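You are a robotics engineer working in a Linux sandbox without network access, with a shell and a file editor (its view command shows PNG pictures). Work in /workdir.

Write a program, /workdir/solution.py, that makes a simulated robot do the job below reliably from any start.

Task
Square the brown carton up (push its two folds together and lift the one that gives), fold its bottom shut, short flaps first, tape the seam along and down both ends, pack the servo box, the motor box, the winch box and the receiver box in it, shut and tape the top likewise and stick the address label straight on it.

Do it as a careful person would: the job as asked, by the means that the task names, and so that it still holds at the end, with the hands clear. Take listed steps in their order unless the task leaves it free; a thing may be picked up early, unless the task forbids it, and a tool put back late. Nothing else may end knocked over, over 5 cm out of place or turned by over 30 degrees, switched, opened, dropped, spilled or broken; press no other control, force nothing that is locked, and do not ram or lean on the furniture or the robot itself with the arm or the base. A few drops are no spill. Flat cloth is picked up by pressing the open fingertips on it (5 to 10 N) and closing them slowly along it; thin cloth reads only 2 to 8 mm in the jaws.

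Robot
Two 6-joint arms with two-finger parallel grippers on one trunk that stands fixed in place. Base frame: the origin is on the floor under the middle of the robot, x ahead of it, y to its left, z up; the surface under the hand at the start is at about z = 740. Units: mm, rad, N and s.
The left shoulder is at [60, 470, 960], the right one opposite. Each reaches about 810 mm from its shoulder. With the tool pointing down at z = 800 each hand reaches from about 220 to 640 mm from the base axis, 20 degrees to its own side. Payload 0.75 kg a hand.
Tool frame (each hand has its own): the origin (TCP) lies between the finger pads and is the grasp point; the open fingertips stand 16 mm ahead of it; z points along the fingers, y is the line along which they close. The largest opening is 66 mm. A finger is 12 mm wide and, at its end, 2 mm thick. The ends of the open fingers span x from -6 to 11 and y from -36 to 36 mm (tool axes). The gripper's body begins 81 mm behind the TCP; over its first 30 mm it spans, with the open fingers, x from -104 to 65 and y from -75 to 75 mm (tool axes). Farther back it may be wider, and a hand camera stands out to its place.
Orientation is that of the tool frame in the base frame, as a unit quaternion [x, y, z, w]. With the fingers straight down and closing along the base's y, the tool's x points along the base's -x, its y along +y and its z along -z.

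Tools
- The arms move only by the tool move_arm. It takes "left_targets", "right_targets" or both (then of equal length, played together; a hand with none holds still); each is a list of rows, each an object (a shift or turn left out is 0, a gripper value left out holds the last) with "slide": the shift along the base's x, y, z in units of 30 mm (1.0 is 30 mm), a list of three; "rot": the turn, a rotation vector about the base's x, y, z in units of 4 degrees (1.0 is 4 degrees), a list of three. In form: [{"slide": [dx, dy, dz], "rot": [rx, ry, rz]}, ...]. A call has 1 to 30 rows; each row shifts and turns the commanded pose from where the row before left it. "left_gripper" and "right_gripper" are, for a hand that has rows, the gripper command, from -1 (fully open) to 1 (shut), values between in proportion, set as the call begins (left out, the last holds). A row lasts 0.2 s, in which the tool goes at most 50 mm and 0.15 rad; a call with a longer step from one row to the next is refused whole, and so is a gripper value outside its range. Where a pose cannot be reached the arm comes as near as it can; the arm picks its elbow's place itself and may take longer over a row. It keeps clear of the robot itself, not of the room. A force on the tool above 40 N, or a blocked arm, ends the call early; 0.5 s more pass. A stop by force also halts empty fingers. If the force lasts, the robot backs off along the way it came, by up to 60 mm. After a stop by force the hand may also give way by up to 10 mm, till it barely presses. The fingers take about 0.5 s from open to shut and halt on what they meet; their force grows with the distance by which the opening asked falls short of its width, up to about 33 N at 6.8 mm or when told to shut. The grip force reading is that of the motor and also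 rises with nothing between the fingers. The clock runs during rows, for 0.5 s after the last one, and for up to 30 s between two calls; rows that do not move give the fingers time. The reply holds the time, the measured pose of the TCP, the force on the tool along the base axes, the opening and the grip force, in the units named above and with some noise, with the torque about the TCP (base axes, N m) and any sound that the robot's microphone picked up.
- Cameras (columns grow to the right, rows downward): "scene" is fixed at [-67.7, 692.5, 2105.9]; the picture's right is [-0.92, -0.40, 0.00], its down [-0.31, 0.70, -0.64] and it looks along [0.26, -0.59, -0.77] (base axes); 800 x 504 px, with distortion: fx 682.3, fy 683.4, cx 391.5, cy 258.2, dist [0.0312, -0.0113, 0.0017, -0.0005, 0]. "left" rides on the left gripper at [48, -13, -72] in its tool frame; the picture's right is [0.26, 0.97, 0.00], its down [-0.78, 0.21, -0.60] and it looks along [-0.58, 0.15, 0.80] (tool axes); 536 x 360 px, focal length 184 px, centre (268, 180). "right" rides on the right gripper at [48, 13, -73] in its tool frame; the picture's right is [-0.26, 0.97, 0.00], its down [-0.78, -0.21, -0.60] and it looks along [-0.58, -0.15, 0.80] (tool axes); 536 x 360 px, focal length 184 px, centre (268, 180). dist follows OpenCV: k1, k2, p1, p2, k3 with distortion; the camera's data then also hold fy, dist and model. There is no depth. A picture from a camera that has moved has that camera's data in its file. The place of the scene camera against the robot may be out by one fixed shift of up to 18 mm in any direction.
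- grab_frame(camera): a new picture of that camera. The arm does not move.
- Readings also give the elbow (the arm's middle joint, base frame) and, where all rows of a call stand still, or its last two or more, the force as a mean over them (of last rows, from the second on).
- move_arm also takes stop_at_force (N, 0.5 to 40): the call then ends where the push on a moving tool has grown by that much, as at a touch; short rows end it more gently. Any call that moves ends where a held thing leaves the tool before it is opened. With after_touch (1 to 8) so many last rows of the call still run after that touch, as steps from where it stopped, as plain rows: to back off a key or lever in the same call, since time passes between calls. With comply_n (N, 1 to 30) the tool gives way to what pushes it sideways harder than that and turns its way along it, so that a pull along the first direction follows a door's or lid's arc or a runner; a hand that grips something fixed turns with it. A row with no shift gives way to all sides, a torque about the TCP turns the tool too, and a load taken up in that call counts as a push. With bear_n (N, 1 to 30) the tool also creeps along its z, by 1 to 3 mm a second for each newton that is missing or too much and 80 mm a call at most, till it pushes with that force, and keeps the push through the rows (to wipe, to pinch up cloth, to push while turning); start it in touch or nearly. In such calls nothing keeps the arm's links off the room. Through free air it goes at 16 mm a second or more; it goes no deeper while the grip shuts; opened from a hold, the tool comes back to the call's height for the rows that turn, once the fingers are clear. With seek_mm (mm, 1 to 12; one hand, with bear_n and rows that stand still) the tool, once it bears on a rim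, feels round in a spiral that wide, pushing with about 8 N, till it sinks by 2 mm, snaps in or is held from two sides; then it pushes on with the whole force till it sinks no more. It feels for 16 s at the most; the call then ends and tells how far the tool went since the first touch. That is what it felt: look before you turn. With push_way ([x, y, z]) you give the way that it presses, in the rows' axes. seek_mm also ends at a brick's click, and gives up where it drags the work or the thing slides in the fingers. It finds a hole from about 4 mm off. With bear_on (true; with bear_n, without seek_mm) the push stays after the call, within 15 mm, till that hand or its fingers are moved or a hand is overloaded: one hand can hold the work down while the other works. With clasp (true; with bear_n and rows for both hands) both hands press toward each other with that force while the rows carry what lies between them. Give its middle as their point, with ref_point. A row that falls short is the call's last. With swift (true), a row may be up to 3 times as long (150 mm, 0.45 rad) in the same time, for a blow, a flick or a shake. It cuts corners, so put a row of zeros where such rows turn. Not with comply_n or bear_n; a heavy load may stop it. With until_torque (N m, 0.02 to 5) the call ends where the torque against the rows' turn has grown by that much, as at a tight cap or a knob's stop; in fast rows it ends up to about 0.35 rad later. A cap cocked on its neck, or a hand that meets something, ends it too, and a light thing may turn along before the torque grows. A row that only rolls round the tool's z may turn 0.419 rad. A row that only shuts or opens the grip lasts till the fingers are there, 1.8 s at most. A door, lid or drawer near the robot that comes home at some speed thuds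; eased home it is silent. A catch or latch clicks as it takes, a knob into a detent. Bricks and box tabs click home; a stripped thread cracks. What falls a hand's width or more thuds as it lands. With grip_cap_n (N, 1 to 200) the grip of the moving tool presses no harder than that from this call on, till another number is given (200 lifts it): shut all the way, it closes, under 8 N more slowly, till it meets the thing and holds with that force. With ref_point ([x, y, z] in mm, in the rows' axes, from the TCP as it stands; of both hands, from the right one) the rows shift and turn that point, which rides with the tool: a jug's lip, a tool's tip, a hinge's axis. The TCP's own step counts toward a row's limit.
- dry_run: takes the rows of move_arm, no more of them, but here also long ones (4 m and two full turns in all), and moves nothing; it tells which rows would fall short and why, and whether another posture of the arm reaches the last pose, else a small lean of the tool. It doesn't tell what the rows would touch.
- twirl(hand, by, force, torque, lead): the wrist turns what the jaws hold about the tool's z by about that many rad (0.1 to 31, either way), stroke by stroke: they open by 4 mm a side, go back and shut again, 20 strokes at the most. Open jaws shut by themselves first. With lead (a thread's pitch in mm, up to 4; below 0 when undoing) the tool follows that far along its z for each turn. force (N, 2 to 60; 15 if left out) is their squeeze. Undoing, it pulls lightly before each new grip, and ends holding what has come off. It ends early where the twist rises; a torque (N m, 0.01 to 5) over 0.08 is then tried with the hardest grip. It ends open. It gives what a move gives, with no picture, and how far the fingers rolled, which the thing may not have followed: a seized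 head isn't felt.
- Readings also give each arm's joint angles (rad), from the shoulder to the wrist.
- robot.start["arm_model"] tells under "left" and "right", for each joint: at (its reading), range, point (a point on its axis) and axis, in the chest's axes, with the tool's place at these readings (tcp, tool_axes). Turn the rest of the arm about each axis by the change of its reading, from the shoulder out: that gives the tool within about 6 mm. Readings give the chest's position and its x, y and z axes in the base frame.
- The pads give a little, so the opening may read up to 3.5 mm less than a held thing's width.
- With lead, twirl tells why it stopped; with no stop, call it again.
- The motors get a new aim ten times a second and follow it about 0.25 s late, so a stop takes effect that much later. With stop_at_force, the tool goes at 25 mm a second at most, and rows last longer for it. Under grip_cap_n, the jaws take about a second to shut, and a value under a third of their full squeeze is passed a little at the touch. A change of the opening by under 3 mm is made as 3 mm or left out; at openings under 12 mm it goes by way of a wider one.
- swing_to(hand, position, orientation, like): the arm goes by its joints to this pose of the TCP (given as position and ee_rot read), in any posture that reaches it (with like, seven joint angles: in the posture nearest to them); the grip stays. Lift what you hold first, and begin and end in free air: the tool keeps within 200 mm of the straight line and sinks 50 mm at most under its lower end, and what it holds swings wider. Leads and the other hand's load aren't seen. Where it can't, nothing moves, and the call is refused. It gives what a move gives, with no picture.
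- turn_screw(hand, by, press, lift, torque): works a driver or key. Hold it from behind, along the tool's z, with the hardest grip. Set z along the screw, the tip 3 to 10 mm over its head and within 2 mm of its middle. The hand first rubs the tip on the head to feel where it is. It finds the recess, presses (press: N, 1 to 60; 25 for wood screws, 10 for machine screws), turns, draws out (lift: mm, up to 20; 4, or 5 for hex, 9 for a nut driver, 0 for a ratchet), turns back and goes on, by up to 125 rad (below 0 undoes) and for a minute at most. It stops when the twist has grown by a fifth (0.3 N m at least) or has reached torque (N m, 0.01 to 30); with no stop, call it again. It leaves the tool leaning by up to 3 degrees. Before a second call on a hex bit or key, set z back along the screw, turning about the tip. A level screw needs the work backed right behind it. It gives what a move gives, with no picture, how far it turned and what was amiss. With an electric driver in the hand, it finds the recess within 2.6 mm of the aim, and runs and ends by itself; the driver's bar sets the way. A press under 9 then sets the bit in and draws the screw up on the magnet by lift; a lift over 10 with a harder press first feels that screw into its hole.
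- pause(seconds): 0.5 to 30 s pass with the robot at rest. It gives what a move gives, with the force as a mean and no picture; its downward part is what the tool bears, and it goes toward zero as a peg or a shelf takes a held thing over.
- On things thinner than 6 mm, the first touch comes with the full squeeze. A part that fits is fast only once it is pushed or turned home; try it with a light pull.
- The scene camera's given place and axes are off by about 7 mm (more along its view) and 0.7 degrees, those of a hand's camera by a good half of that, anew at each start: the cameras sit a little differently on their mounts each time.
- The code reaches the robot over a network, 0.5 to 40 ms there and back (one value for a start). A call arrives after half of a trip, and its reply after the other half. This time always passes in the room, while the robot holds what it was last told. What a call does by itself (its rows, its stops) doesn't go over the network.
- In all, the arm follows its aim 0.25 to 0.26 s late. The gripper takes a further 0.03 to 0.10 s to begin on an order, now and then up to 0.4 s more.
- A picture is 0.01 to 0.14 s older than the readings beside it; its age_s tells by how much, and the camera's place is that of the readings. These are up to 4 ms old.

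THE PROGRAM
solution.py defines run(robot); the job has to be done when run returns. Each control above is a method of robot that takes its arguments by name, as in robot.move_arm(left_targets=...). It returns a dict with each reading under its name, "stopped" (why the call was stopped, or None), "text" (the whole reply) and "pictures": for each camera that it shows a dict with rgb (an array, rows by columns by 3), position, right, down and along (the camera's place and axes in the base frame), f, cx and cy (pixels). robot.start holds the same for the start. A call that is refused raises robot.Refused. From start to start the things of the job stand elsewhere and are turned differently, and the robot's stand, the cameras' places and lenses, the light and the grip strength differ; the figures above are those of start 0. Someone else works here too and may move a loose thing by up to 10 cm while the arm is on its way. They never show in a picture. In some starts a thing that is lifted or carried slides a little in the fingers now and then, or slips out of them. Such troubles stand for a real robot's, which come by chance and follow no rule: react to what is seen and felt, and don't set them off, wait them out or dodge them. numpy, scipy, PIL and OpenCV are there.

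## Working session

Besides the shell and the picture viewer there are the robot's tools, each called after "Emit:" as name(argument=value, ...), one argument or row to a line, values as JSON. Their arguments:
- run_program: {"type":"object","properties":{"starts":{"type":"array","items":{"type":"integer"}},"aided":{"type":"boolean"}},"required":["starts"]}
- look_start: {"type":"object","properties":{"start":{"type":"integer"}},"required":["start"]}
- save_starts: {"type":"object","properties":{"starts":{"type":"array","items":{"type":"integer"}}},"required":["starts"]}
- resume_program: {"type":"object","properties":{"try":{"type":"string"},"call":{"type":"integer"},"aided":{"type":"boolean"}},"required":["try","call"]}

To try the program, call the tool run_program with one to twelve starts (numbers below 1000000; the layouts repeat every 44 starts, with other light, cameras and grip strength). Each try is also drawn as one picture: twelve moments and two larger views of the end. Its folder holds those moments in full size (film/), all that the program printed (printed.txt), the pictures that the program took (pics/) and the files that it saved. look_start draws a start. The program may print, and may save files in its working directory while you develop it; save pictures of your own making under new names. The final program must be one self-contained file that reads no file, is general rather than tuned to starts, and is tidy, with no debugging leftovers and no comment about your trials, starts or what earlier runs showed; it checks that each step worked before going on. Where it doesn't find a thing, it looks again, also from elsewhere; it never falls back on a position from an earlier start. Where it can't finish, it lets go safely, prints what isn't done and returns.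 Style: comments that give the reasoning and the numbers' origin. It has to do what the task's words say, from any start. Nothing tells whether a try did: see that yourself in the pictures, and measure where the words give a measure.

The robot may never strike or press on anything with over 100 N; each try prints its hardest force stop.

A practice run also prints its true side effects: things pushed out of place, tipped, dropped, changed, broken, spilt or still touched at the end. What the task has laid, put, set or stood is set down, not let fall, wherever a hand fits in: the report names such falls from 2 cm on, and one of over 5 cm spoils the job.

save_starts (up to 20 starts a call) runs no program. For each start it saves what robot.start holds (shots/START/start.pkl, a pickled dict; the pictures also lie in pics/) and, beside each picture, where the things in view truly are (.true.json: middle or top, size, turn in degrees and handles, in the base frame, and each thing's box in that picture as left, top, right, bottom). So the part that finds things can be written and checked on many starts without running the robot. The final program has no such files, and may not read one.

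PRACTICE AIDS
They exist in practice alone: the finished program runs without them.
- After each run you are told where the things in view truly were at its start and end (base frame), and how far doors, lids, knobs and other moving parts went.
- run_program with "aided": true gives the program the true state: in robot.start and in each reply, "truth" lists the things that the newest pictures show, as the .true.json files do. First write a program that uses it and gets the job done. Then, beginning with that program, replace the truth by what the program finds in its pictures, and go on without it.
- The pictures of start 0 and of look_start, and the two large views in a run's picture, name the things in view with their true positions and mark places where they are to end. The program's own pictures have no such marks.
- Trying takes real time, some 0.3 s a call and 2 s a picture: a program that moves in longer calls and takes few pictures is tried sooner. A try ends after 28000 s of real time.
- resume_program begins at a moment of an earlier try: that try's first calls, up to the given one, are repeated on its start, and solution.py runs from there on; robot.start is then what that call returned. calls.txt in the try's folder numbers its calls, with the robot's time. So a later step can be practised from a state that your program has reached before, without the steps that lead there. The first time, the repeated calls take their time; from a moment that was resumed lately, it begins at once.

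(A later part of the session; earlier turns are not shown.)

```bash
cd /workdir && sed -n 450,900p src/p8_steps.py
```

```text
    edge, with its nose on the table, which also sets the slant. The wrist is already turned over as
    for taping; it reaches the handle only with the fingers pointing forward.
    """
    right, nose = job.right, ROLLER - (0, 12, 26)
    room, loaded = Blocks(job.carton.blocks() + [job.wall]), right.holding(GUN_BALLS, held.inv())
    for aside, cant, slant, yaw, drag in product((25, 65, 105), (0, 4, 8, 12), (-12, -20, -5), (-25, -40), (0, 70, 140)):
        grip = gun @ gun_grip(slant, cant)
        way = [grip @ Pose((0, 0, -60)), grip]
        for roll, moved, slanted in ((cant, 0, 0), (20, 0.3, 0.1), (35, 0.7, 0.5), (46, 1, 1), (58, 1, 1)):
            R = rz(moved * (yaw * RAD - gun.yaw)) @ gun.R @ ry(4 * moved * RAD) @ rx(roll * RAD)
            hand = gun_grip(slant).toward(held, slanted)
            at = vec(*grip.p[:2], TABLE + 3) + moved * vec(-drag, aside, 0) + Z * (R @ (hand.p - nose))[2]
            way.append(Pose(at, R @ hand.R))
        way.append(way[-1].shifted(Z * 130))
        track = right.traced(right.inverse(way[0])[1], between(way))
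        if (track and min(map(joint_room, track)) > 0.12 and max(q[4] for q in track) < -0.4 and min(map(right.slack, way)) > 18
                and min(room.clearance(loaded.balls(q)) for q in track[3:]) > -job.leeway):
            return Plan(right, way, track[0], 0), Plan(right, way[::-1], track[-1], 0)
    raise Trouble('the right hand does not reach the tape gun')


@patient
def take_gun(job):
    body, right, gun = job.body, job.right, job.pose('tape gun')
    body.hands({right: OPEN})
    path, = job.confirm('tape gun', job.enter(gun_way(job, gun, gun_grip(SLANT))[0]))
    body.go(right, path[1], step=10, within=2, grips={right: 56})
    body.go(right, path[2], step=3, grips={right: 0}, rest=3)
    if not 17 < right.width < 27:
        raise Trouble('the tape gun is not in the jaws')
    job.origin.setdefault('tape gun', job.pose('tape gun'))
    job.take('tape gun', right, GUN_BALLS, gun_grip(SLANT).inv())
    body.carry(right, path[3:-1], step=7)
    body.carry(right, path[-1:], step=12)
    job.track('tape gun', job.glance('tape gun'), 3)


def put_gun_back(job):
    """Sets the gun down the way that it was taken up. It may have slid in the jaws, so it is looked at on the way."""
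    body, right, place = job.body, job.right, job.origin['tape gun']
    for _ in range(2):
        job.track('tape gun', job.glance('tape gun'), 4)
        path = job.enter(gun_way(job, place, job.held['tape gun'][1].inv())[1]).path
    body.carry(right, path[1:2], step=10)
    body.push(right, path[2:-2], step=7)
    body.go(right, path[-2], step=2, grips={right: 40}, rest=2)
    job.leave('tape gun', place)
    body.go(right, path[-1].shifted(Z * 30), step=12, grips={right: 56})


def return_gun(job):
    take_gun(job)
    put_gun_back(job)


def aimed(job, angle, x, z):
    """The tool's pose with the roller at (x, z) of the rim, and the gun pointing `angle` down from the seam."""
    K = job.carton.rim
    return placed(ROLLER, K.R @ ry(angle * RAD) @ rx(np.pi / 2), K([x, 0, z])) @ job.held['tape gun'][1].inv()


def tape_plan(job):
    way = [aimed(job, *stop) for stop in ((130, END + 45, -66), (130, END + 28, -66), (130, END, TOP), (86, 100, TOP),
                                          (86, -END, TOP), (30, -END, 0), (30, -END, -45))]
    plan = job.plan(job.right, [way[:2]], beyond=way[2:])
    if min(abs(q[4]) for q in job.right.traced(plan.posture, between(way)) or [[0] * 6]) < 0.25:
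        raise Trouble('the wrist would come straight along the seam')
    return plan


def run_tape(job, plan):
    """One strip: up the right end, along the seam and down the left end.

    The gun twists in the jaws like a spring. Held aslant to the card, it evens out the roller's push.
    """
    body, left, right = job.body, job.left, job.right
    gun = partial(aimed, job)

    def look():
        views = job.glance('carton')
        job.track('carton', views, 4)
        job.track('tape gun', views, 3)

    def roll(way, force, *path, step=7):
        body.push(right, path, step=step, bear_n=force, push_way=(job.carton.rim.R @ way).tolist())

    def free(*path):
        """Off the card; the push has left the arm's aim off, so each pose is reached before the next."""
        right.lag = np.zeros(6)
        for pose in path:
            body.carry(right, [pose], step=7, within=3)

    job.enter(plan)
    look()
    body.carry(right, [gun(130, END + 28, -66), gun(130, END + 3, -66)], step=10)
    roll(-X, 4, *[gun(130, END, -66)] * 4, gun(130, END, 4), step=5)
    # The roller has to be well over the edge before it is pressed down, or it drops behind it and jams.
    free(gun(120, END + 3, TOP + 4), gun(86, END - 31, TOP + 3))
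    roll(-Z, 5, *[gun(86, END - 31, TOP)] * 3, gun(86, -20, TOP))
    if right.width > 27:
        raise Trouble('the roller has jammed')

    # The tape now holds the flaps. The left hand makes way, and holds the carton beside the seam.
    K = job.carton.rim
    job.lift_off(left)
    pin_down(job, K, ((-70, 62), (-50, 62)), leans((-60, -75, -90), (45, 55, 65), (0, 90, 180, 270), K.R))
    roll(-Z, 5, gun(86, 14 - END, TOP))
    free(gun(70, 8 - END, TOP + 4), gun(45, -END - 4, TOP), gun(30, -END - 3, -2))
    roll(X, 3, *[gun(30, -END, -2)] * 4, gun(30, -END, -41), step=5)
    # Tipped forward, the gun brings its blade on to the tape.
    for a in (44, 52, 58, 64):
        roll(X, 3, gun(a, -END, -41), step=5)
    free(gun(55, -END - 25, -41), gun(55, -END - 40, 40))
    body.carry(right, [gun(75, -END - 40, 110)], step=15)
    job.lift_off(left)
    retreat(body, left, Z * 35)


def pin_down(job, top, spots, axes=None):
    """The left fingertips press on one of these spots of a level face, and stay there."""
    job.body.hands({job.left: 0})
    paths = [[placed(TIP, R, top([x, y, z])) for z in (35, 7)] for x, y in spots
             for R in axes or leans((-55, -80, -105), (40, 52, 64), (0, 180, 90, 270))]
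    job.body.go(job.left, job.reach(job.left, paths, job.everything(), []).path[1], step=8, within=2)
    job.bear(job.left, 20)


def tape_shows(job, view):
    """For spots along the seam and down both ends: whether the view shows them a stronger orange than the card beside."""
    spots = [(side * (LONG + CARD) / 2, z) for side in (-1, 1) for z in (-12, -26, -40)] + [(x, CARD) for x in range(-110, 111, 20)]
    points = job.carton.rim([[(x, y, z) for y in (-12, 12, -40, 40)] for x, z in spots])
    pixels, depth = view.pixels(points), view.camera().local(points)[..., 2]
    clear = (np.abs(view.cast(job.things(), pixels.reshape(-1, 2))[0].reshape(depth.shape) - depth) < 12) & (sampled(view.clear, pixels) > 0.99)
    orange = tint(sampled(cv2.blur(view.image, (3, 3)), pixels)).sum(-1)
    # Tape stands out by 0.3 to 0.6, and bare card by under 0.1.
    return clear.all(1) & (orange[:, :2].min(1) - orange[:, 2:].mean(1) > 0.15)


def tape_holds(job):
    """The hands look at the ends and the seam till tape has shown all along. Where it glares it shows only from elsewhere."""
    K, shown = job.carton.rim, False
    for (x, z, tilts, aside), arm in product(((115, -15, (45, 55), 20), (40, 0, (15, 30), 0), (115, -15, (40, 60), 45)), job.body.arms):
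        inward = K.yaw / RAD + 180 * (arm is job.right) - aside
        try:
            view = job.look(arm, K([-arm.side * x, 0, z]), (inward - 15, inward, inward + 15), tilts, (210, 270), gaze=10)
        except Trouble:
            continue
        job.track('carton', [view], 3)
        shown |= tape_shows(job, view)
        if shown.all():
            return True
    return False


def shut_and_tape(job):
    fold_shut(job)
    for attempt in range(3):
        try:
            take_gun(job)
            plan = tape_plan(job)
            break
        except Trouble:
            if attempt == 2:
                raise
            let_go(job, job.right)
    run_tape(job, plan)
    put_gun_back(job)


# ---------------------------------------------------------------- turning the carton over

@patient
def slide_shut(job, place, yaw):
    """Both open hands clasp the shut carton's ends and take it along the table."""
    body = job.body
    line = job.carton.rim @ Pose((0, 0, -26))
    end = Pose(vec(*place, line.p[2]), rz(yaw - np.pi / 2))
    way = [line.toward(end, t) for t in (0, 0.33, 0.67, 1)]
    body.hands({arm: OPEN for arm in body.arms})
    plans = []
    for arm in body.arms:
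        side, options = -arm.side, []
        for face, tilt, aslant in product((1, -1), (80, 70, 60, 50), (0, 18)):
            R = rx(side * aslant * RAD) @ ry(-side * tilt * RAD) @ frame(-side * X, y=face * Y)
            tool = placed(TIP, R, (side * (LONG / 2 + 10), 0, 0))
            off = tool.shifted(X * side * 14)
            options.append([way[0] @ off @ Pose((0, 0, -35)), way[0] @ off] + [step @ tool for step in way] + [end @ off])
        plans.append(job.reach(arm, options))
    paths = dict(zip(body.arms, job.confirm('carton', *plans)))
    body.move({arm: path[1:3] for arm, path in paths.items()}, step=8)
    if body.move({arm: path[2:3] * 8 + path[3:-1] for arm, path in paths.items()}, step=12, press=body.arms, clasp=True, bear_n=3):
        raise Trouble('the hands were stopped while they held the carton')
    job.carton = job.carton.moved(end @ line.inv())
    for arm in body.arms:
        arm.lag = np.zeros(6)
    body.move({arm: path[-1:] for arm, path in paths.items()}, step=6)
    for arm in body.arms:
        retreat(body, arm, -60 * arm.pose.R[:, 2])


@patient
def lay_down(job, place):
    """Takes the near flap that the carton stands on by its right end, and lays the carton on its far wall.

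    No other part of the shut carton fits the jaws. The inner finger pushes the short flap aside
    and wedges between the two, so the carton is pinned down while it goes in and comes out.
    """
    body, left, right = job.body, job.left, job.right
    carton = job.carton
    K = carton.rim
    edge = vec(*K([0, WIDE / 2 + CARD / 2, 0])[:2], TABLE)
    paths = []
    for yaw, tilt in product((5, -5, 15), (24, 30)):
        way = tumbled(carton, edge, K.R[:, 1], place, yaw * RAD, ((5, 0.05), (20, 0.25), (45, 0.6), (70, 0.9), (90, 1)))
        grip = Pose(vec(*K([LONG / 2 - 8, -WIDE / 2, 0])[:2], TABLE + 42), K.R @ ry(-tilt * RAD) @ frame(-X, x=-Z))
        held = [step.pose @ carton.pose.inv() @ grip for step in way]
        paths.append([grip @ Pose((0, 0, -60)), grip @ Pose((0, 0, -40)), grip] + held + [held[-1] @ Pose((0, 0, -60))])
    body.hands({right: 34})
    plan = job.reach(right, paths)
    path, = job.confirm('carton', plan)
    pin_down(job, job.carton.rim, [(-85, -62)])
    body.go(right, path[1], step=10, within=2)
    body.go(right, path[2], step=4, within=3)
    pinch_flaps(job, right)
    job.lift_off(left)
    retreat(body, left, vec(-20, 150, 90))
    job.carton = job.carton.moved(path[-2] @ path[2].inv())
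    body.carry(right, path[3:-1], within=None, step=10)
    pin_down(job, Pose(job.carton.middle + Z * (WIDE + CARD) / 2, rz(job.carton.yaw)), [(-25, 85)])
    body.grip(right, 16)
    body.go(right, path[-1], step=6)
    job.lift_off(left)
    retreat(body, left, vec(-20, 190, 110))


# ---------------------------------------------------------------- packing

def height(box):
    return 2 * np.abs(box.pose.R[2]) @ box.half


def box_grips(box, slants):
    """Tool poses on a box, in its own frame. A slant leans the fingers toward the camera, about the jaws' line."""
    up = np.argmax(np.abs(box.pose.R[2]))
    point = box.pose.p + Z * max(box.half[up] - 14, 20 - box.half[up])
    return [box.pose.inv() @ Pose(point, frame(-Z, y=way * box.pose.R[:, k]) @ ry(slant * RAD))
            for k in range(3) if k != up and box.half[k] < 27 for way in (1, -1) for slant in slants]


def from_above(pose):
    return [pose.shifted(Z * 55), pose]


def free_slot(job):
    """The top of the lower of two stacks, in the rim's frame. The hand fits in only along the carton's middle line."""
    slots = [vec(54, 0, CARD - HIGH), vec(-54, 0, CARD - HIGH)]
    for name in job.packed:
        x, _, z = job.carton.rim.local(job.pose(name).p) + Z * height(job.block(name)) / 2
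        if z > slots[int(x < 0)][2]:
            slots[int(x < 0)] = vec(np.sign(x) * np.clip(abs(x), 44, 64), 0, z)
    return min(slots, key=lambda slot: round(slot[2]))


def into_carton(job, box, grip):
    """The ways in which the hand can bring a box to its slot: along its fingers, with its back toward the middle."""
    K, slot, hand = job.carton.rim, free_slot(job), box.pose @ grip
    under = Pose(box.pose.p - Z * height(box) / 2, frame(Z, y=hand.R[:, 1]))
    ends = [K @ Pose(slot, rz(flip)) @ under.inv() @ hand for flip in (0, np.pi)]
    return [[end.shifted(Z * 205 - K.R[:, 0] * slot[0] * 0.7), end] for end in ends]


def ease(plans):
    """How comfortable plans are, in mm of clearance; a nearly stretched arm counts as tight."""
    return min(min(plan.room, 3 + min(map(plan.arm.slack, plan.path)) / 8) for plan in plans)


def packing_plans(job, name, box):
    """The right hand's way to a box and from there into the carton."""
    others = job.room(without=[name]) + job.carton.blocks()

    def plans(grip):
        return (job.plan(job.right, [from_above(box.pose @ grip)], others, []),
                job.plan(job.right, into_carton(job, box, grip), job.everything(), [], enough=8))

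    return max(possible(plans, box_grips(box, (8, 15, 22, -24, -32))), key=ease)


def relay_plans(job, name):
    """The left hand's way to a box and from there to a spot where the right hand can take it."""
    box, board = job.block(name), job.block('board')
    others = job.room(without=[name]) + job.carton.blocks()
    long = box.pose.R[:, np.argmax(box.half * (np.abs(box.pose.R[2]) < 0.5))]
    R = rz(np.arctan(long[0] / long[1])) @ box.pose.R

    def plans(y):
        spot = vec(job.home['board'].p[0] - 60, y, TABLE)
        outside = np.max(np.abs(board.pose.local(spot)[:2]) - board.half[:2])
        there = Block(Pose(spot + Z * (height(box) / 2 + height(board) * (outside < 0)), R), 2 * box.half)
        if -25 < outside < 45 or any(np.linalg.norm((job.pose(n).p - spot)[:2]) < 85 for n in GOODS if n != name):
            raise Trouble('there is no free spot for the %s' % name)
        onward = ease(packing_plans(job, name, there))
        both = max(possible(lambda grip: [job.plan(job.left, [from_above(b.pose @ grip)], others, []) for b in (box, there)],
                            box_grips(box, (0, 18, 32, -18, -32, -45))), key=ease)
        return min(onward, ease(both)) - abs(y) / 200, both

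    return max(possible(plans, np.arange(-125, 101, 25)), key=lambda found: found[0])[1]


def put_box_back(job, name):
    arm, pose = job.held[name]
    grip = job.origin[name] @ pose.inv()
    travel(job.body, arm, grip.shifted(Z * 55), job.everything(), margin=15, within=2)
    set_box_down(job, name, grip.shifted(Z * 55), grip)


def set_box_down(job, name, above, end):
    body, arm = job.body, job.held[name][0]
    body.carry(arm, [end.toward(above, 0.5)], step=12)
    body.carry(arm, [end.shifted(Z * 6)], step=10)
    job.touch(arm)
    job.leave(name)
    body.grip(arm, min(OPEN, arm.width + 15))
    arm.lag = np.zeros(6)
    body.go(arm, end.toward(above, 0.5), above, step=12)


def carry_box(job, name, take, put):
    """Picks a box up and sets it down, along two planned paths."""
    body, arm, box = job.body, take.arm, job.block(name)
    if put.room < -job.leeway:
        raise Trouble('there is no room to put the %s down' % name)
    width = 2 * np.abs(take.path[1].R[:, 1] @ box.pose.R) @ box.half
    (above, grip), = job.confirm(name, job.enter(take))
    body.go(arm, grip, step=10, within=2)
    if not width - 6 < body.grip(arm, width - 7) < width + 3:
        raise Trouble('the %s is not in the jaws' % name)
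    job.origin[name] = job.pose(name)
    job.take(name, arm, np.array([[0, 0, 0, np.linalg.norm(box.half) - 6]]), take.path[1].inv() @ box.pose)
    body.carry(arm, [above], step=10)
    job.enter(put)
    above, end = job.confirm('carton', put)[0] if arm is job.right else put.path
    job.track(name, job.glance(name), 3)
    set_box_down(job, name, above, end)


@patient
def pack_box(job, name):
    """What the right hand cannot reach with ease, the left one first brings nearer."""
    job.body.hands({arm: OPEN for arm in job.body.arms})
    try:
        plans = packing_plans(job, name, job.block(name))
    except Trouble:
        plans = None
    if plans and ease(plans) > (6 if name in job.origin else 9.5) - 2 * job.leeway:
        carry_box(job, name, *plans)
    else:
        job.park(job.right)
        carry_box(job, name, *relay_plans(job, name))
        retreat(job.body, job.left, vec(-20, 170, 130))


# ---------------------------------------------------------------- the label

LABEL = SIZES['label'][0]
BITE = 14.0      # how far the fingertips reach over the label's end
LABEL_BALLS = np.array([(x, y, -x / 6, 11) for x in (20, 60, 100) for y in (-30, 0, 30)])


def label_place(job):
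    """The middle of the left top flap, along the seam."""
    return job.carton.rim @ Pose((0, WIDE / 4, CARD))


def laying(job, grip):
    """The way down, for a hand's pose on the label's near end. The far end lands first and then stays where it is."""
    third, slope, poses = LABEL / 3, 32 * RAD, []
    for droop, above in ((46, 25), (46, 0), (30, 0), (15, 0), (0, 0)):
        near = third * (2 * ry(droop * RAD) + ry(slope)) @ -X + (LABEL / 2, 0, above)
        poses.append(label_place(job) @ Pose(near, ry(slope)) @ grip)
    return poses


@patient
def take_label(job):
    """Pinches the end that stands out of the feeder, and draws the label off."""
    body, left, feeder = job.body, job.left, job.pose('feeder')

    def plans(grip):
        low, shut = (feeder @ Pose((x - LABEL / 2, 0, z), ry(25 * RAD)) @ grip for x, z in ((1, 6), (3, 16)))
        take = [low.shifted(-feeder.R[:, 0] * 40), low, shut, shut.shifted(feeder.R @ vec(-100, 0, 70))]
        return job.plan(left, [take], job.everything(), []), job.plan(left, [laying(job, grip)]), grip

    grips = [placed(TIP, R, (BITE, 0, 0)) for R in leans((0, -15, -30), [90], (90, 270))]
    take, _, grip = max(possible(plans, grips), key=lambda found: ease(found[:2]))
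    body.hands({left: 22})
    path, = job.confirm('feeder', job.enter(take))
    body.go(left, path[1], step=6, within=1.5)
    body.go(left, path[2], step=3, grips={left: 0}, rest=3)
    job.take('loose label', left, LABEL_BALLS, grip.inv())
    body.go(left, path[3], step=6)


@patient
def stick_label(job):
    """The right fingertips stick the label's far end down, the left hand lets go, and the rest is pressed on."""
    body, left, right = job.body, job.left, job.right

    def hover():
        return job.reach(left, [laying(job, job.held['loose label'][1].inv())])

    job.confirm('carton', hover())
    # The label is too thin to be felt in the jaws, and the left camera sees only its edge.
    views = [job.look(right, label_place(job)([0, 0, 50]), (110, 140, 170), (25, 45), (200, 260)), job.see('scene')]
    job.track('carton', views, 3)
    match = job.track('loose label', views, 4)
    if match.shown > 25 and match.part < 0.2:
        job.forget('loose label')
        raise Trouble('the label is not in the jaws')
    path, K = hover().path, label_place(job)
    body.go(left, path[1], step=5, within=1.5)
    body.go(left, *path[2:], step=4, within=1.5)
    job.forget('loose label')
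    job.packed['label'] = job.carton.pose.inv() @ K
    body.hands({right: 0})
    press_label(job, 1)
    body.go(left, path[-1].shifted(Z * 5), step=2, grips={left: 13}, rest=3)
    body.go(left, path[-1].shifted(K.R @ vec(-30, 0, 9)), step=4)
    retreat(body, left, K.R @ vec(-30, 0, 60), vec(0, 120, 60))
    press_on(job, (0, -1))


def press_label(job, third):
    """Leaves the right fingertips pressing on one of the label's thirds."""
    spot = job.pose('label') @ Pose((third * LABEL / 3, 0, 0))
    plan = job.reach(job.right, [[placed(TIP, R, spot([0, 0, z])) for z in (30, 5)]
                                 for R in leans((40, 70, 100), (0, 15, 30), (0, 90, 180, 270))])
    job.body.go(job.right, plan.path[1], step=8, within=2)
    job.bear(job.right, 8)


def press_on(job, thirds):
    job.body.hands({job.right: 0})
    for third in thirds:
        if job.right.bearing:
            job.lift_off(job.right)
        press_label(job, third)
    job.lift_off(job.right)
```

```bash
cd /workdir && cat src/p7_know.py src/p9_run.py
```

```text
# ---------------------------------------------------------------- keeping track of the things

class Moved(Trouble):
    """A thing is not where the step was planned for."""


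GUN_BLOCKS = ([((-154, -30, -29), (-15, -4, 18), Pose()), ((60, -63, -29), (154, -10, 29), Pose())]
              + [((-53, -22, -29), (53, 22, 25), Pose((40, 7.5, 0), rz(k * np.pi / 4))) for k in range(4)])


class Job:
    """The robot and what is known about the things."""

    def __init__(self, robot):
        self.body = Body(robot)
        self.left, self.right = self.body.arms
        self.eyes = self.carton = None
        self.last_seen = None      # the carton as the pictures last showed it
        self.places = {}           # name: pose, of what lies about
        self.packed = {}           # name: pose in the carton's frame
        self.held = {}             # name: arm and pose in its tool frame
        self.unsure = []           # what the survey has not shown clearly
        self.home = {}             # name: pose at the start
        self.origin = {}           # name: pose to put it back to
        self.taped = set()         # the carton's ends
        self.leeway = 3            # by how many mm the hand's balls, which are on the large side, may overlap a thing

    # ---- what is where

    def pose(self, name):
        if name == 'carton':
            return Pose(self.carton.middle, self.carton.pose.R)
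        if name in self.held:
            return self.held[name][0].pose @ self.held[name][1]
        return self.carton.pose @ self.packed[name] if name in self.packed else self.places[name]

    def block(self, name):
        return Block(self.pose(name), SIZES[name])

    def set_walls(self):
        """The leaflet leans back from behind the feeder, and a wall stands beyond the gun."""
        x, y, _ = self.places['feeder'].p
        self.leaflet = span(Pose((x + 95, y, TABLE), ry(25 * RAD)), (0, -540, 0), (300, -70, 320))
        self.wall = span(Pose((0, y - 870, TABLE)), (-400, -300, -300), (1200, 0, 1200))

    def room(self, without=()):
        """Everything that lies about, but for the carton."""
        feeder = self.places['feeder']
        blocks = [span(feeder, (-36, -61, -75), (88, 61, 2)), span(feeder, (-58, -39, -2), (0, 39, 2)), self.leaflet, self.wall]
        if 'tape gun' in self.places:
            blocks += [span(self.places['tape gun'] @ part, low, high) for low, high, part in GUN_BLOCKS]
        return blocks + [self.block(name) for name in self.places if name in SIZES and name not in without]

    def everything(self):
        return self.room() + self.carton.blocks() if self.carton else UNSEEN_ROOM

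    def things(self, without=None):
        found = [Thing(SHAPES[name], self.pose(name)) for name in (*self.places, *self.packed, *self.held) if name != without]
        return found + [CartonThing(self.carton)] * (without != 'carton')

    # ---- looking

    def begin(self):
        self.eyes = Eyes(self.body)
        things, matches = calibrate(self.eyes, survey(self.body, self.eyes))
        for arm in self.body.arms:
            arm.goal = arm.correct(self.eyes.joints[arm.hand].x).pose
        self.carton = self.last_seen = things.pop('carton').carton
        self.places = {name: thing.pose for name, thing in things.items()}
        self.set_walls()
        self.unsure = [name for name in things if matches[name].score < 0.6]

    def see(self, camera):
        return self.eyes.view(*self.eyes.shoot(camera))

    def glance(self, name):
        """Views from the scene camera, and from those hands that have the thing before their cameras."""
        names, middle = ['scene'], self.pose(name).p
        for arm in self.body.arms:
            local = (arm.pose @ nominal_mount(arm.hand)).local(middle)
            if local[2] + (130 if name == 'carton' else 50) > 0.7 * np.linalg.norm(local[:2]):
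                names.append(arm.hand)
        return [self.see(camera) for camera in names]

    def look(self, arm, point, bearings, tilts=(15, 35), distances=(300, 360), gaze=19):
        """Takes an empty hand to where its camera sees a point along one of these directions; gives that view.

        The point then lies `gaze` degrees from the tool's axis; from 27 on the fingers are in the way.
        """
        mount, options = nominal_mount(arm.hand), []
        upright = ry(gaze * RAD)
        for R, distance in product(leans(bearings, tilts, (0, 90, 180, 270)), distances):
            options.append([placed(mount.p, R @ upright, point - R[:, 2] * distance)] * 2)
        plan = self.plan(arm, options, self.everything(), [], enough=30)
        if plan.room < 15:
            raise Trouble('the %s hand has no room to look from there' % arm.hand)
        travel(self.body, arm, plan.posture, self.everything(), step=45)
        self.body.hands({arm: OPEN})
        return self.see(arm.hand)

    def guess(self, name, spread, state=None):
        """A thing as it is thought to be, or in another state, free to move as far as it can."""
        if name in self.held:
            arm, pose = self.held[name]
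            return HeldThing(SHAPES[name], arm.pose, state or pose, spread)
        if name != 'carton':
            return Thing(SHAPES[name], state or self.pose(name), spread * ON_TABLE)
        carton = state or self.carton
        loose = {flap: 1.5 for flap in CartonThing.FLAPS if carton.shear > 20 * RAD and flap[1] not in self.taped}
        return CartonThing(carton, spread * ON_TABLE, 1 if self.taped else 6, {**loose, **dict.fromkeys(carton.loose_flaps, 7)})

    def accept(self, name, thing):
        if name == 'carton':
            self.carton = self.last_seen = thing.carton
        elif name in self.held:
            arm, before = self.held[name]
            self.held[name] = arm, arm.pose.inv() @ thing.pose
            arm.load[:, :3] = self.held[name][1](before.local(arm.load[:, :3]))
        elif name in self.packed:
            self.packed[name] = self.carton.pose.inv() @ thing.pose
        else:
            self.places[name] = thing.pose

    def track(self, name, views, spread=8, thorough=False):
        """Fits a thing near where it is thought to be, and takes that in unless the views speak against it."""
        others = self.things(name)
        match, thing = likeliest(views, others, [self.guess(name, spread)])

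        def consider(states):
            nonlocal match, thing
            rival = likeliest(views, others, [self.guess(name, spread, state) for state in states], (5, 2, 1.2), 1)
            if rival[0].support > match.support + 12:
                match, thing = rival

        # Edges draw the fit only from near by, so a thing's other shapes and swivels are tried one by one.
        if name in self.held and match.part < 0.85:
            consider([Pose(R=ry(a * RAD)) @ self.held[name][1] for a in (-45, -30, -15, 15, 30, 45)])
        if name == 'carton' and match.part < 0.88 and not self.taped:
            consider([thing.carton.sheared(shear) for shear in thing.carton.shear + vec(-20, -10, -5, 5, 10) * RAD if shear > 0])
        for flap in thing.carton.upper_flaps[::-1] if name == 'carton' and thorough and self.carton.up else ():
            if flap in thing.carton.loose_flaps:
                consider([thing.carton.folded({flap: a * RAD}) for a in (-25, 0, 25, 55, 90) if abs(a - thing.carton.fold(flap)) > 18])
        if match.part > 0.6:
            self.accept(name, thing)
        return match

    def states(self, name):
        """The ways in which a thing may have come to rest."""
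        if name == 'carton':
            cartons = [self.carton] + [self.last_seen] * (self.last_seen is not self.carton)
            if not self.taped:
                cartons += [c.sheared(shear * RAD) for c in cartons for shear in ((42, 54, 66, 78, 90) if c.up else (3, 14, 28, 42, 56, 70))]
            return [self.guess(name, 15, c) for c in cartons]
        pose = self.pose(name)
        if name not in GOODS:
            return [self.guess(name, 15)]
        levels = [TABLE, TABLE + SIZES['board'][2]]
        return [self.guess(name, 15)] + [self.guess(name, 15, Pose((*pose.p[:2], z + np.abs(R[2]) @ SIZES[name] / 2), R))
                                         for R in (np.eye(3), ry(np.pi / 2), rx(np.pi / 2)) for z in levels]

    def hunt(self, name, views, far):
        """Searches the views for a thing in each of its states, up to `far` from where it was."""
        others, views = self.things(name), [view.frozen() for view in views]
        step, turns = (9, range(-75, 91, 15)) if name in GOODS else (12, range(-40, 41, 10) if far < 200 else range(-180, 180, 12))
        candidates = (thing for state in self.states(name)
                      for thing in search(views, others, state, patch(far, far, step), np.array(turns) * RAD)[:3])
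        match, thing = likeliest(views, others, candidates, enough=0.85 if name == 'carton' else 0.7)
        if match.part > 0.6 and match.shown > 20:
            self.accept(name, thing)
        return match

    def find(self, name, arms=None, spread=8):
        """Makes sure of where a thing is; if need be, those of the arms that are free go and look from other sides."""
        views = self.glance(name)
        free = [arm for arm in arms or (self.right, self.left) if arm.load is None and not arm.bearing]
        sides = [(arm, -arm.side * bearing) for bearing in (60, 0, 120) for arm in free]
        while True:
            match = self.track(name, views, spread, True)
            # It is sought as far as someone may have moved it; in the last looks, as far as it may have fallen.
            far = 130 if len(sides) > 1 else 240
            if name not in self.held and match.part < 0.75 and self.hunt(name, views, far).support > match.support:
                match = self.track(name, views, spread, True)
            if match.sure or not sides:
                break
            arm, bearing = sides.pop(0)
            try:
                views.append(self.look(arm, self.pose(name).p, (bearing - 30, bearing, bearing + 30)))
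            except Trouble:
                pass
        if match.score < 0.5:
            raise Trouble('the %s is not to be seen' % name)
        self.review(views, name)

    def review(self, views, seen):
        """Others work here too: searches for whatever else ought to show in these views and does not."""
        names, things = list(self.places), self.things()
        for name, match in zip(names, fit([view.frozen() for view in views], things, things[:len(names)], [2])):
            if name != seen and match.shown > 40 and match.part < 0.25:
                self.hunt(name, views, 130)

    def confirm(self, name, *plans):
        """Looks once more from the beginning of the plans, and gives their paths, shifted with the thing."""
        before, match = self.pose(name), self.track(name, self.glance(name), 5)
        if match.refuted:
            self.find(name, [plan.arm for plan in plans])
            raise Moved
        if max(np.divide(before.gap(self.pose(name)), (8, 6 * RAD))) > 1:
            raise Moved
        return [[self.pose(name) @ before.inv() @ pose for pose in plan.path] for plan in plans]

    # ---- moving among them

    def plan(self, arm, options, keep=None, work=None, **more):
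        """The best of these paths; see `choose`. The carton is the work unless told otherwise."""
        return choose(self.body, arm, options, self.room() if keep is None else keep,
                      self.carton.blocks() if work is None else work, **more)

    def enter(self, plan):
        """Takes the arm to the beginning of a planned path."""
        if plan.room < -self.leeway:
            raise Trouble('the %s hand has no room for its next step' % plan.arm.hand)
        travel(self.body, plan.arm, plan.posture, self.everything(), margin=15, within=2)
        return plan

    def reach(self, arm, *options, **more):
        return self.enter(self.plan(arm, *options, **more))

    def bear(self, arm, force):
        """Leaves the hand pressing down."""
        arm.bearing = True
        self.body.play({arm: [arm.goal] * 12}, press=[arm], bear_n=force, push_way=[0, 0, -1], bear_on=True)

    def lift_off(self, arm, aside=0):
        """Bearing down leaves the soft arm's aim up to 6 cm low, so the hand has to be seen to rise before it goes on."""
        arm.bearing = False
        self.body.go(arm, arm.pose.shifted(Z * 35 + aside), step=12, within=6)

    def touch(self, arm):
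        """Lets the fingertips down till they rest, and gives the hand's pose there."""
        self.body.push(arm, [arm.goal] * 8, bear_n=4, push_way=[0, 0, -1])
        arm.goal = arm.pose
        return arm.pose

    def take(self, name, arm, balls, pose):
        """Notes that a thing is in the jaws, at a pose in the tool frame; `balls` lie round it in its own frame."""
        self.places.pop(name, None)
        self.held[name], arm.load = (arm, pose), arm.holding(balls, pose).load

    def leave(self, name, pose=None):
        self.places[name] = pose or self.pose(name)
        self.forget(name)

    def forget(self, name):
        self.held.pop(name)[0].load = None

    def park(self, arm):
        travel(self.body, arm, PARKED[arm.hand], self.everything(), step=45)


def patient(step):
    """Begins a step anew when its thing turns out to have moved while the arm was on its way."""
    def again(*args):
        for _ in range(4):
            try:
                return step(*args)
            except Moved:
                pass
        raise Trouble('the work does not stay where it is seen')
    return again

# ---------------------------------------------------------------- the whole job

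def let_go(job, arm):
    """Frees a hand after a step that went wrong, and takes it back the way that its fingers point."""
    body, name = job.body, next((name for name, (holder, _) in job.held.items() if holder is arm), None)
    if arm.bearing:
        job.lift_off(arm)
    arm.lag = np.zeros(6)
    if name == 'loose label':      # it would stick wherever it was put
        return retreat(body, arm, Z * 50)
    if name and arm.width < max(10, arm.asked + 1.5):
        pose = job.pose(name)
        job.leave(name, Pose((*pose.p[:2], job.origin[name].p[2]), job.origin[name].R))
    if name in job.held:
        retreat(body, arm, Z * 120)
        put_box_back(job, name) if name in GOODS else put_gun_back(job)
    elif arm.pose.p[2] < TABLE + 300:
        if arm.width > arm.asked + 0.7:
            body.grip(arm, min(OPEN, arm.width + 20))
        retreat(body, arm, -55 * arm.pose.R[:, 2], Z * 70)


def free_hands(job):
    """Takes both hands out of the work and out of each other's way, as far as that can be done."""
    for action, arm in product((let_go, Job.park), (job.right, job.left)):
        for _ in range(3):
            try:
                action(job, arm)
                break
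            except Trouble:
                pass


def pursue(job, next_step):
    """Does the step that the state of things calls for, and looks again, till there is none."""
    tried = Counter()
    while max(tried.values(), default=0) < 7:
        step = next_step
        try:
            step, *args = next_step(job, tried) or [None]
            if not step:
                return
            step(job, *args)
            job.leeway = 3
        except Trouble as trouble:
            print('Once more, as %s.' % trouble)
            job.leeway += 1.5
            free_hands(job)
        tried[step] += 1
    raise Trouble('one of its steps fails again and again')


def surveying(job, tried):
    if not job.carton:
        return (Job.begin,)
    while job.unsure:
        job.find(job.unsure[-1])
        job.unsure.pop()
    job.home = dict(job.places)


def seen_carton(job):
    job.find('carton')
    return job.carton


def opening(job, tried):
    carton = seen_carton(job)
    if carton.shear < (6.5 if tried[open_carton] >= tried[crack_carton] else 4.2) * RAD:
        return (crack_carton, *((20, 0), (23, 0), (23, -3), (26, 3))[tried[crack_carton] % 4])
    if not carton.up:
        return (open_carton,) if carton.shear < 40 * RAD else (tip_up, 'bottom', tipping_place(job), TURNING_YAW)


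def shutting(job, tried):
    if 'tape gun' in job.origin:
        job.find('tape gun', [job.right])
        if max(np.divide(job.pose('tape gun').gap(job.origin['tape gun']), (30, 18 * RAD))) > 1 and tried[return_gun] < 3:
            return (return_gun,)
        del job.origin['tape gun']
    carton, place = seen_carton(job), work_place(job)
    if not carton.up:
        return (tip_up, 'top', place, WORK_YAW) if job.taped else opening(job, tried)
    folds = [carton.fold(flap) for flap in carton.upper_flaps]
    # Only tape keeps both long flaps down. A third strip would not do what two have not done.
    if carton.up not in job.taped and min(folds[2:]) > 75 and (tape_holds(job) or tried[shut_and_tape] > 2):
        job.taped.add(carton.up)
    if carton.up in job.taped:
        return None
    if max(folds[2:]) > 22:
        return (shut_and_tape,) if carton.near(place, WORK_YAW, 28, 8) or tried[slide_shut] > 2 else (slide_shut, place, WORK_YAW)
    if not job.taped and (max(folds[:2]) < 15 or carton.shear < 76 * RAD):
        return square_up if carton.near(place, WORK_YAW, 60, 25) else shift_carton, place, WORK_YAW
    if carton.near(place, WORK_YAW, *((20, 6) if tried[shift_carton] < 3 else (30, 9))):
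        return (shut_and_tape,)
    return shift_carton, place, WORK_YAW


def turning_over(job, tried):
    carton, place = seen_carton(job), turning_place(job)
    if carton.up == 'bottom':
        return (lay_down, place + (15, 0)) if carton.near(place, TURNING_YAW, 30, 10) else (slide_shut, place, TURNING_YAW)
    if not carton.up:
        return tip_up, 'top', packing_place(job), PACKING_YAW
    if not carton.near(packing_place(job), PACKING_YAW, 25, 10):
        return shift_carton, packing_place(job), PACKING_YAW


def packing(name):
    def next_step(job, tried):
        job.find(name)
        if np.all(np.abs(job.carton.rim.local(job.pose(name).p)[:2]) < (LONG / 2, WIDE / 2)):
            job.packed[name] = job.carton.pose.inv() @ job.places.pop(name)
        else:
            return pack_box, name
    return next_step


def labelling(job, tried):
    seen_carton(job)
    if 'loose label' in job.held:
        return (stick_label,)
    if 'label' not in job.packed:
        job.find('feeder')
        return (take_label,)
    K = label_place(job)
    views = [job.look(job.right, K.p, (60, 100, 140), (10, 30), (220, 280)), job.see('scene')]
    job.track('carton', views, 3)
    # A part that still stands up does not show where it would lie.
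    if job.track('label', views).part < 0.85 and tried[press_on] < 2:
        return press_on, (1, 0, -1)
    off, askew = label_place(job).gap(job.pose('label'))
    print('The label lies %.0f mm from the middle of its flap and %.0f degrees from straight.' % (off, askew / RAD))


STAGES = ([('find the things', surveying), ('open the carton', opening), ('square it up, shut and tape its bottom', shutting),
           ('turn it over', turning_over)] + [('pack the ' + name, packing(name)) for name in GOODS]
          + [('shut and tape its top', shutting), ('stick the label on', labelling)])


def run(robot):
    job, stages = Job(robot), list(STAGES)
    try:
        while stages:
            pursue(job, stages[0][1])
            del stages[0]
    except Trouble as trouble:
        print('Stopped, as %s. Not done: %s.' % (trouble, '; '.join(what for what, _ in stages)))
    free_hands(job)
    job.body.hands({arm: OPEN for arm in job.body.arms})
```

```bash
cd /workdir && cat src/p2_arm.py src/p3_room.py
```

```text
# ---------------------------------------------------------------- moving

class Trouble(Exception):
    """A step cannot be done or did not work."""


# The joints as fitted to their readings: springs that sag under the arm's weight, with a friction
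# that lets them trail their aim, the more so the more they carry.
STIFF = vec(215, 215, 215, 80, 165, 80)      # N m a radian
WEIGHTS = vec(9.7, 3.8, 2.7)                 # N at elbow, wrist and tool
FRICTION, LOAD_FRICTION = vec(0.18, 0.69, 0.32, 0.16, 0.25, 0.21) * RAD, 0.41
ROWS = 30                                    # the most in one call
OPEN = 66.0


@lru_cache(maxsize=None)
def hand_balls(width):
    """The gripper as balls (x, y, z, radius) in the tool frame, from its data and its pictures."""
    balls = []
    for s in (1, -1):
        for z, half_x, r, gap in ((14.5, 4, 1.5, 0), (8, 5, 3, 0), (-3, 7, 4.5, 1), (-14, 8, 6.5, 2),
                                  (-27, 10, 9, 3), (-42, 14, 11, 4), (-56, 17, 11, 5), (-70, 14, 11, 5)):
            balls += [(2 + x, s * (width / 2 + gap + r), z, r) for x in (-half_x, half_x)]
    balls += [(x, y, -91, 13) for x in (-12, 12) for y in np.linspace(-64, 64, 7)]       # rail
    balls += [(52, y, -82, 15) for y in (-12, 12)]                                       # camera
    balls += [(x, y, z, r) for x, z, r in ((-45, -128, 14), (-70, -128, 17), (-88, -118, 17), (-95, -107, 11))
              for y in (r - 25, 25 - r)]                                                 # its stalk
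    balls += [(0, 0, z, 30) for z in (-125, -160, -195)]                                 # wrist
    return np.array(balls, float)


class Arm(Links):
    def __init__(self, hand):
        super().__init__(hand)
        self.told = Links(hand)        # the arm as the robot takes it to be
        self.offset = np.zeros(6)      # true joint angle minus its reading
        self.lag = np.zeros(6)         # aim minus reading, but for the sag
        self.goal = None               # the true pose last asked for
        self.asked = OPEN              # the opening last asked for
        self.load = None               # balls round what it holds, in the tool frame
        self.bearing = False           # whether it was left pressing down

    def correct(self, errors):
        """Takes in the errors of its six readings (degrees) and of its shoulder's pose."""
        self.offset, self.shoulder = errors[:6] * RAD, self.told.shoulder @ nudge(errors[6:])
        return self

    def holding(self, balls=None, pose=Pose()):
        """The arm as it stands now, bare or with the balls of a thing at a pose in its tool frame."""
        arm = copy(self)
        arm.load = None if balls is None else np.column_stack([pose(balls[:, :3]), balls[:, 3]])
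        return arm

    def read(self, reply):
        self.q = np.array(reply[self.hand + '_joint angles'])[[0, 1, 3, 4, 5, 6]]
        self.width = reply[self.hand + '_gripper_width']

    @property
    def joints(self):
        return self.q + self.offset

    @property
    def pose(self):
        return self.forward(self.joints)

    def balls(self, q=None):
        """Hand, load and links as balls in the base frame."""
        tool, elbow, wrist = self.chain(self.joints if q is None else q)
        own = hand_balls(round(self.width))
        own = own if self.load is None else np.vstack([own, self.load])
        t = np.linspace(0.1, 1, 7)[:, None]
        links = np.vstack([wrist + t * (elbow - wrist), elbow + t[:5] * (self.shoulder.p - elbow)])
        return np.vstack([np.column_stack([tool(own[:, :3]), own[:, 3]]), np.column_stack([links, [42.0] * len(links)])])

    def sag(self, q):
        """How far the arm's weight takes each joint past its aim."""
        def energy(q):
            tool, elbow, wrist = self.chain(q)
            return WEIGHTS @ (elbow[2], wrist[2], tool.p[2]) / 1000

        return (energy(q) - np.array([energy(q + 1e-4 * e) for e in np.eye(6)])) / 1e-4 / STIFF

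    def lead(self, lag, q):
        """The part of a lag that friction accounts for. A little too small a lead converges; too large a one would hunt."""
        most = 0.9 * (FRICTION + LOAD_FRICTION * np.abs(self.sag(q)))
        return np.clip(lag, -most, most)

    def braced(self, pose, force, standing=False):
        """What to ask of the soft arm so that it is at `pose` while its tips push with `force`.

        While the arm stands, friction carries the load on its three pitch joints.
        """
        q = self.follow(pose, self.joints)
        give = self.jacobian(q) @ force / 1000 / STIFF
        return self.forward(q + give * (vec(1, 0, 0, 1, 0, 1) if standing else 1))


class Body:
    """Both arms, commanded in true poses."""

    def __init__(self, robot):
        self.robot = robot
        self.left, self.right = self.arms = Arm('left'), Arm('right')
        self.take(robot.start)
        for arm in self.arms:
            arm.goal = arm.pose

    def take(self, reply):
        self.reply = reply
        for arm in self.arms:
            arm.read(reply)

    def call(self, control, **arguments):
        try:
            self.take(getattr(self.robot, control)(**arguments))
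        except self.robot.Refused as refusal:
            raise Trouble('the robot refused a move (%s)' % refusal)

    def other(self, arm):
        return self.right if arm is self.left else self.left

    def play(self, tracks, press=(), unled=(), grips=None, rest=0, **options):
        """Runs one pose or posture a row for each arm in `tracks`; tells why it stopped, or None.

        The aim is raised by the sag, and led by the friction in the way that each joint moves.
        An arm in `press` is meant to be held back by something, so its lag is taken as real. For
        a free arm any lag beyond the friction is a drift or a load, and is made up for.
        """
        count = max(len(t) for t in tracks.values())
        for first in range(0, count, ROWS - rest):
            call, aims = dict(options), {}
            for arm, track in tracks.items():
                q, lag = arm.q, arm.lag
                before = arm.told.forward(q + lag - arm.sag(q))
                rows = []
                for k in range(first, min(first + ROWS - rest, count)):
                    to = track[min(k, len(track) - 1)]
                    arm.goal = to if isinstance(to, Pose) else arm.forward(to)
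                    step = (arm.follow(to, q + arm.offset) if isinstance(to, Pose) else to) - arm.offset - q
                    q = q + step
                    lag = arm.lead(lag + 8 * step, q) * (arm not in unled)
                    aim = arm.told.forward(q + lag - arm.sag(q))
                    slide, rot = aim.p - before.p, turn_of(aim.R @ before.R.T)
                    # A row may go 50 mm and 0.15 rad; what is left over goes into the next one.
                    part = min(1, 49 / (np.linalg.norm(slide) + 1e-9), 0.147 / (np.linalg.norm(rot) + 1e-9))
                    before = before.toward(aim, part)
                    rows.append({'slide': (part * slide / 30).tolist(), 'rot': (part * rot / (4 * RAD)).tolist()})
                aims[arm] = arm.told.follow(before, q)
                call[arm.hand + '_targets'] = rows + [{'slide': [0, 0, 0]}] * rest
            for arm, width in (grips or {}).items():
                arm.asked = width
                call[arm.hand + '_gripper'] = float(np.clip(1 - 2 * width / OPEN, -1, 1))
            self.call('move_arm', **call)
            stopped = self.reply['stopped']
            for arm, aim in aims.items():
                lag = aim - arm.q + arm.sag(arm.q)
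                arm.lag = lag if arm in press else arm.lead(lag, arm.q)
                if stopped:      # the robot then aims at where it is
                    arm.goal, arm.lag = arm.pose, arm.sag(arm.q)
            if stopped:
                return stopped
        return None

    def move(self, paths, step=30.0, **options):
        """Straight pieces through the given poses, the arms keeping time with each other."""
        tracks = {arm: [] for arm in paths}
        at = {arm: arm.goal if arm in options.get('press', ()) else arm.pose for arm in paths}
        for k in range(max(len(p) for p in paths.values())):
            to = {arm: path[min(k, len(path) - 1)] for arm, path in paths.items()}
            gaps = [at[arm].gap(to[arm]) for arm in paths]
            n = int(np.ceil(max(1, *[max(d / step, a / min(0.12, step / 150)) for d, a in gaps])))
            for arm in paths:
                tracks[arm] += [at[arm].toward(to[arm], (i + 1) / n) for i in range(n)]
            at = to
        return self.play(tracks, **options)

    def go(self, arm, *path, within=None, **options):
        """Moves one arm; with `within` it then corrects till it is that near (mm)."""
        stopped = self.move({arm: path}, **options)
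        for _ in range(4 if within else 0):
            d, a = arm.pose.gap(path[-1])
            if stopped or (d < within and a < within / 150):
                break
            stopped = self.move({arm: [path[-1]]})
        return stopped

    def carry(self, arm, path, within=2, **options):
        """Moves a hand that holds something."""
        if self.go(arm, *path, within=within, **options):
            raise Trouble('the %s hand was stopped or lost its hold' % arm.hand)

    def push(self, arm, path, **options):
        """Moves one arm against something that holds it back."""
        if self.move({arm: path}, press=[arm], **options):
            raise Trouble('the %s hand was stopped' % arm.hand)

    def turn_wrist_over(self, arm):
        """Next to a straight wrist the tool's poses do not tell its two rolls apart, so this goes by the joints."""
        q = arm.q * vec(1, 1, 1, 1, -1, 1)
        to = arm.told.forward(q)
        self.call('swing_to', hand=arm.hand, position=to.p.tolist(), orientation=Rot.from_matrix(to.R).as_quat().tolist(),
                  like=np.insert(q, 2, 0).tolist())
        arm.goal, arm.lag = arm.pose, q - arm.q + arm.sag(arm.q)
        if np.abs(q - arm.q).max() > 0.2:
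            raise Trouble('the %s wrist does not turn over' % arm.hand)

    def hands(self, widths, **options):
        """Sets the openings while the arms stand still."""
        call = {}
        for arm, width in widths.items():
            if width != arm.asked or options:
                arm.asked = width
                call[arm.hand + '_targets'] = [{'slide': [0, 0, 0]}] * 3
                call[arm.hand + '_gripper'] = float(np.clip(1 - 2 * width / OPEN, -1, 1))
        if call:
            self.call('move_arm', **call, **options)

    def grip(self, arm, width, **options):
        self.hands({arm: width}, **options)
        return arm.width

# ---------------------------------------------------------------- what is in the way

class Block:
    """A box: pose of its middle and its half sizes."""

    def __init__(self, pose, size):
        self.pose, self.half = pose, np.asarray(size, float) / 2


def span(pose, low, high):
    """The block between two corners given in `pose`."""
    low, high = np.asarray(low, float), np.asarray(high, float)
    return Block(pose @ Pose((low + high) / 2), np.abs(high - low))


class Blocks:
    """Many blocks, asked at once."""

    def __init__(self, blocks):
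        self.R = np.array([b.pose.R for b in blocks])
        self.p = np.array([b.pose.p @ b.pose.R for b in blocks])[:, None]
        self.half = np.array([b.half for b in blocks])[:, None]

    def clearance(self, balls):
        d = np.abs(balls[:, :3] @ self.R - self.p) - self.half
        return (np.sqrt((np.maximum(d, 0) ** 2).sum(-1)) + np.minimum(d.max(-1), 0) - balls[:, 3]).min()


def apart(a, b):
    return (np.linalg.norm(a[:, None, :3] - b[None, :, :3], axis=2) - a[:, None, 3] - b[None, :, 3]).min()


# ---------------------------------------------------------------- the carton

# Sizes between the creases, measured on the pictures. The carton's frame has its origin in the
# middle of the front wall's outer face; x runs from the bottom to the top, y along the wall to the
# left, z toward the back wall. Lying flat or squared up, its axes are about the robot's.
LONG, WIDE, HIGH, FLAP, CARD = 240.0, 170.0, 101.0, 85.0, 4.0
WALLS = ('front', 'left', 'back', 'right')


class Carton:
    """Its pose, the angle between front and left wall, and how far each flap is folded in."""

    def __init__(self, pose, shear=np.pi / 2, folds=None):
        self.pose, self.shear, self.folds = pose, shear, dict(folds or {})

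    @staticmethod
    def standing(place, yaw, up, shear=np.pi / 2, folds=None):
        """On the table with the end `up` uppermost; at yaw 0 its left wall is on the left."""
        way = 1 if up == 'bottom' else -1
        foot = HIGH / 2 + (FLAP if up == 'bottom' else CARD)
        R = rz(yaw) @ ry(way * np.pi / 2)
        return Carton(placed(Carton(Pose(), shear).middle + X * way * foot, R, vec(*place[:2], TABLE)), shear, folds)

    @property
    def middle(self):
        return self.pose([0, -WIDE / 2 * np.cos(self.shear), WIDE / 2 * np.sin(self.shear) + CARD / 2])

    @property
    def yaw(self):
        return np.arctan2(-self.pose.R[0, 1], self.pose.R[1, 1])

    @property
    def up(self):
        """The end that is uppermost, or None while it lies."""
        return None if abs(self.pose.R[2, 0]) < 0.7 else 'top' if self.pose.R[2, 0] > 0 else 'bottom'

    def swing_to(self, yaw):
        """The least turn to a yaw; the carton looks the same from the front and from behind."""
        return (yaw - self.yaw + np.pi / 2) % np.pi - np.pi / 2

    def near(self, place, yaw, mm, degrees):
        return np.linalg.norm(self.middle[:2] - place) < mm and abs(self.swing_to(yaw)) < degrees * RAD

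    def moved(self, motion):
        return Carton(motion @ self.pose, self.shear, self.folds)

    def sheared(self, shear):
        """Lying, it keeps its lower wall; standing, its middle."""
        other = Carton(self.pose, shear, self.folds)
        return other.moved(Pose(self.middle - other.middle)) if self.up else other

    @property
    def rim(self):
        """The middle of a standing carton's upper rim; x runs along the seam, away from the left arm."""
        along = self.pose.R[:, 1] * np.sign(self.pose.R[:, 1] @ vec(0.6, -0.8, 0))
        return Pose(self.middle + Z * HIGH / 2, frame(Z, x=along))

    def folded(self, folds):
        return Carton(self.pose, self.shear, {**self.folds, **folds})

    def plates(self):
        """Walls and flaps as name: (pose, length, height).

        A plate's y runs along its crease from the pose's origin, x away from it, z into the carton.
        """
        up = vec(0, -np.cos(self.shear), np.sin(self.shear)) * WIDE
        corners = [vec(0, -LONG / 2, CARD / 2), vec(0, LONG / 2, CARD / 2)]
        corners += [corners[1] + up, corners[0] + up]
        plates = {}
        for k, wall in enumerate(WALLS):
            a, b = corners[k], corners[(k + 1) % 4]
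            length, short = (WIDE, True) if k % 2 else (LONG, False)
            along = (b - a) / length
            middle = self.pose @ Pose((a + b) / 2, np.column_stack([X, along, vec(0, -along[2], along[1])]))
            plates[wall] = middle @ Pose((-HIGH / 2, 0, 0)), length, HIGH
            for end, R in (('top', np.eye(3)), ('bottom', rz(np.pi))):
                crease = Pose(R[:, 0] * (HIGH / 2 - CARD * short), R @ ry(-self.folds.get((wall, end), 0.0)))
                plates[wall, end] = middle @ crease, length - 5, FLAP
        return plates

    def plate(self, name):
        return self.plates()[name][0]

    @property
    def upper_flaps(self):
        """In the order of folding: the short ones on the left and right, then the long ones at the rim's +y and -y."""
        inward, R = {wall: self.plate(wall).R[:, 2] for wall in WALLS}, self.rim.R
        return [(max(WALLS, key=lambda wall: inward[wall] @ way), self.up) for way in (R[:, 0], -R[:, 0], -R[:, 1], R[:, 1])]

    @property
    def loose_flaps(self):
        """The upper flaps that no other one lies on."""
        flaps = self.upper_flaps if self.up else []
        return flaps[2:] if any(self.fold(flap) > 28 for flap in flaps[2:]) else flaps

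    def fold(self, flap):
        """In degrees."""
        return self.folds.get(flap, 0) / RAD

    def blocks(self, without=()):
        return [span(pose, (0, -length / 2, -CARD / 2), (height, length / 2, CARD / 2))
                for name, (pose, length, height) in self.plates().items() if name not in without]
```

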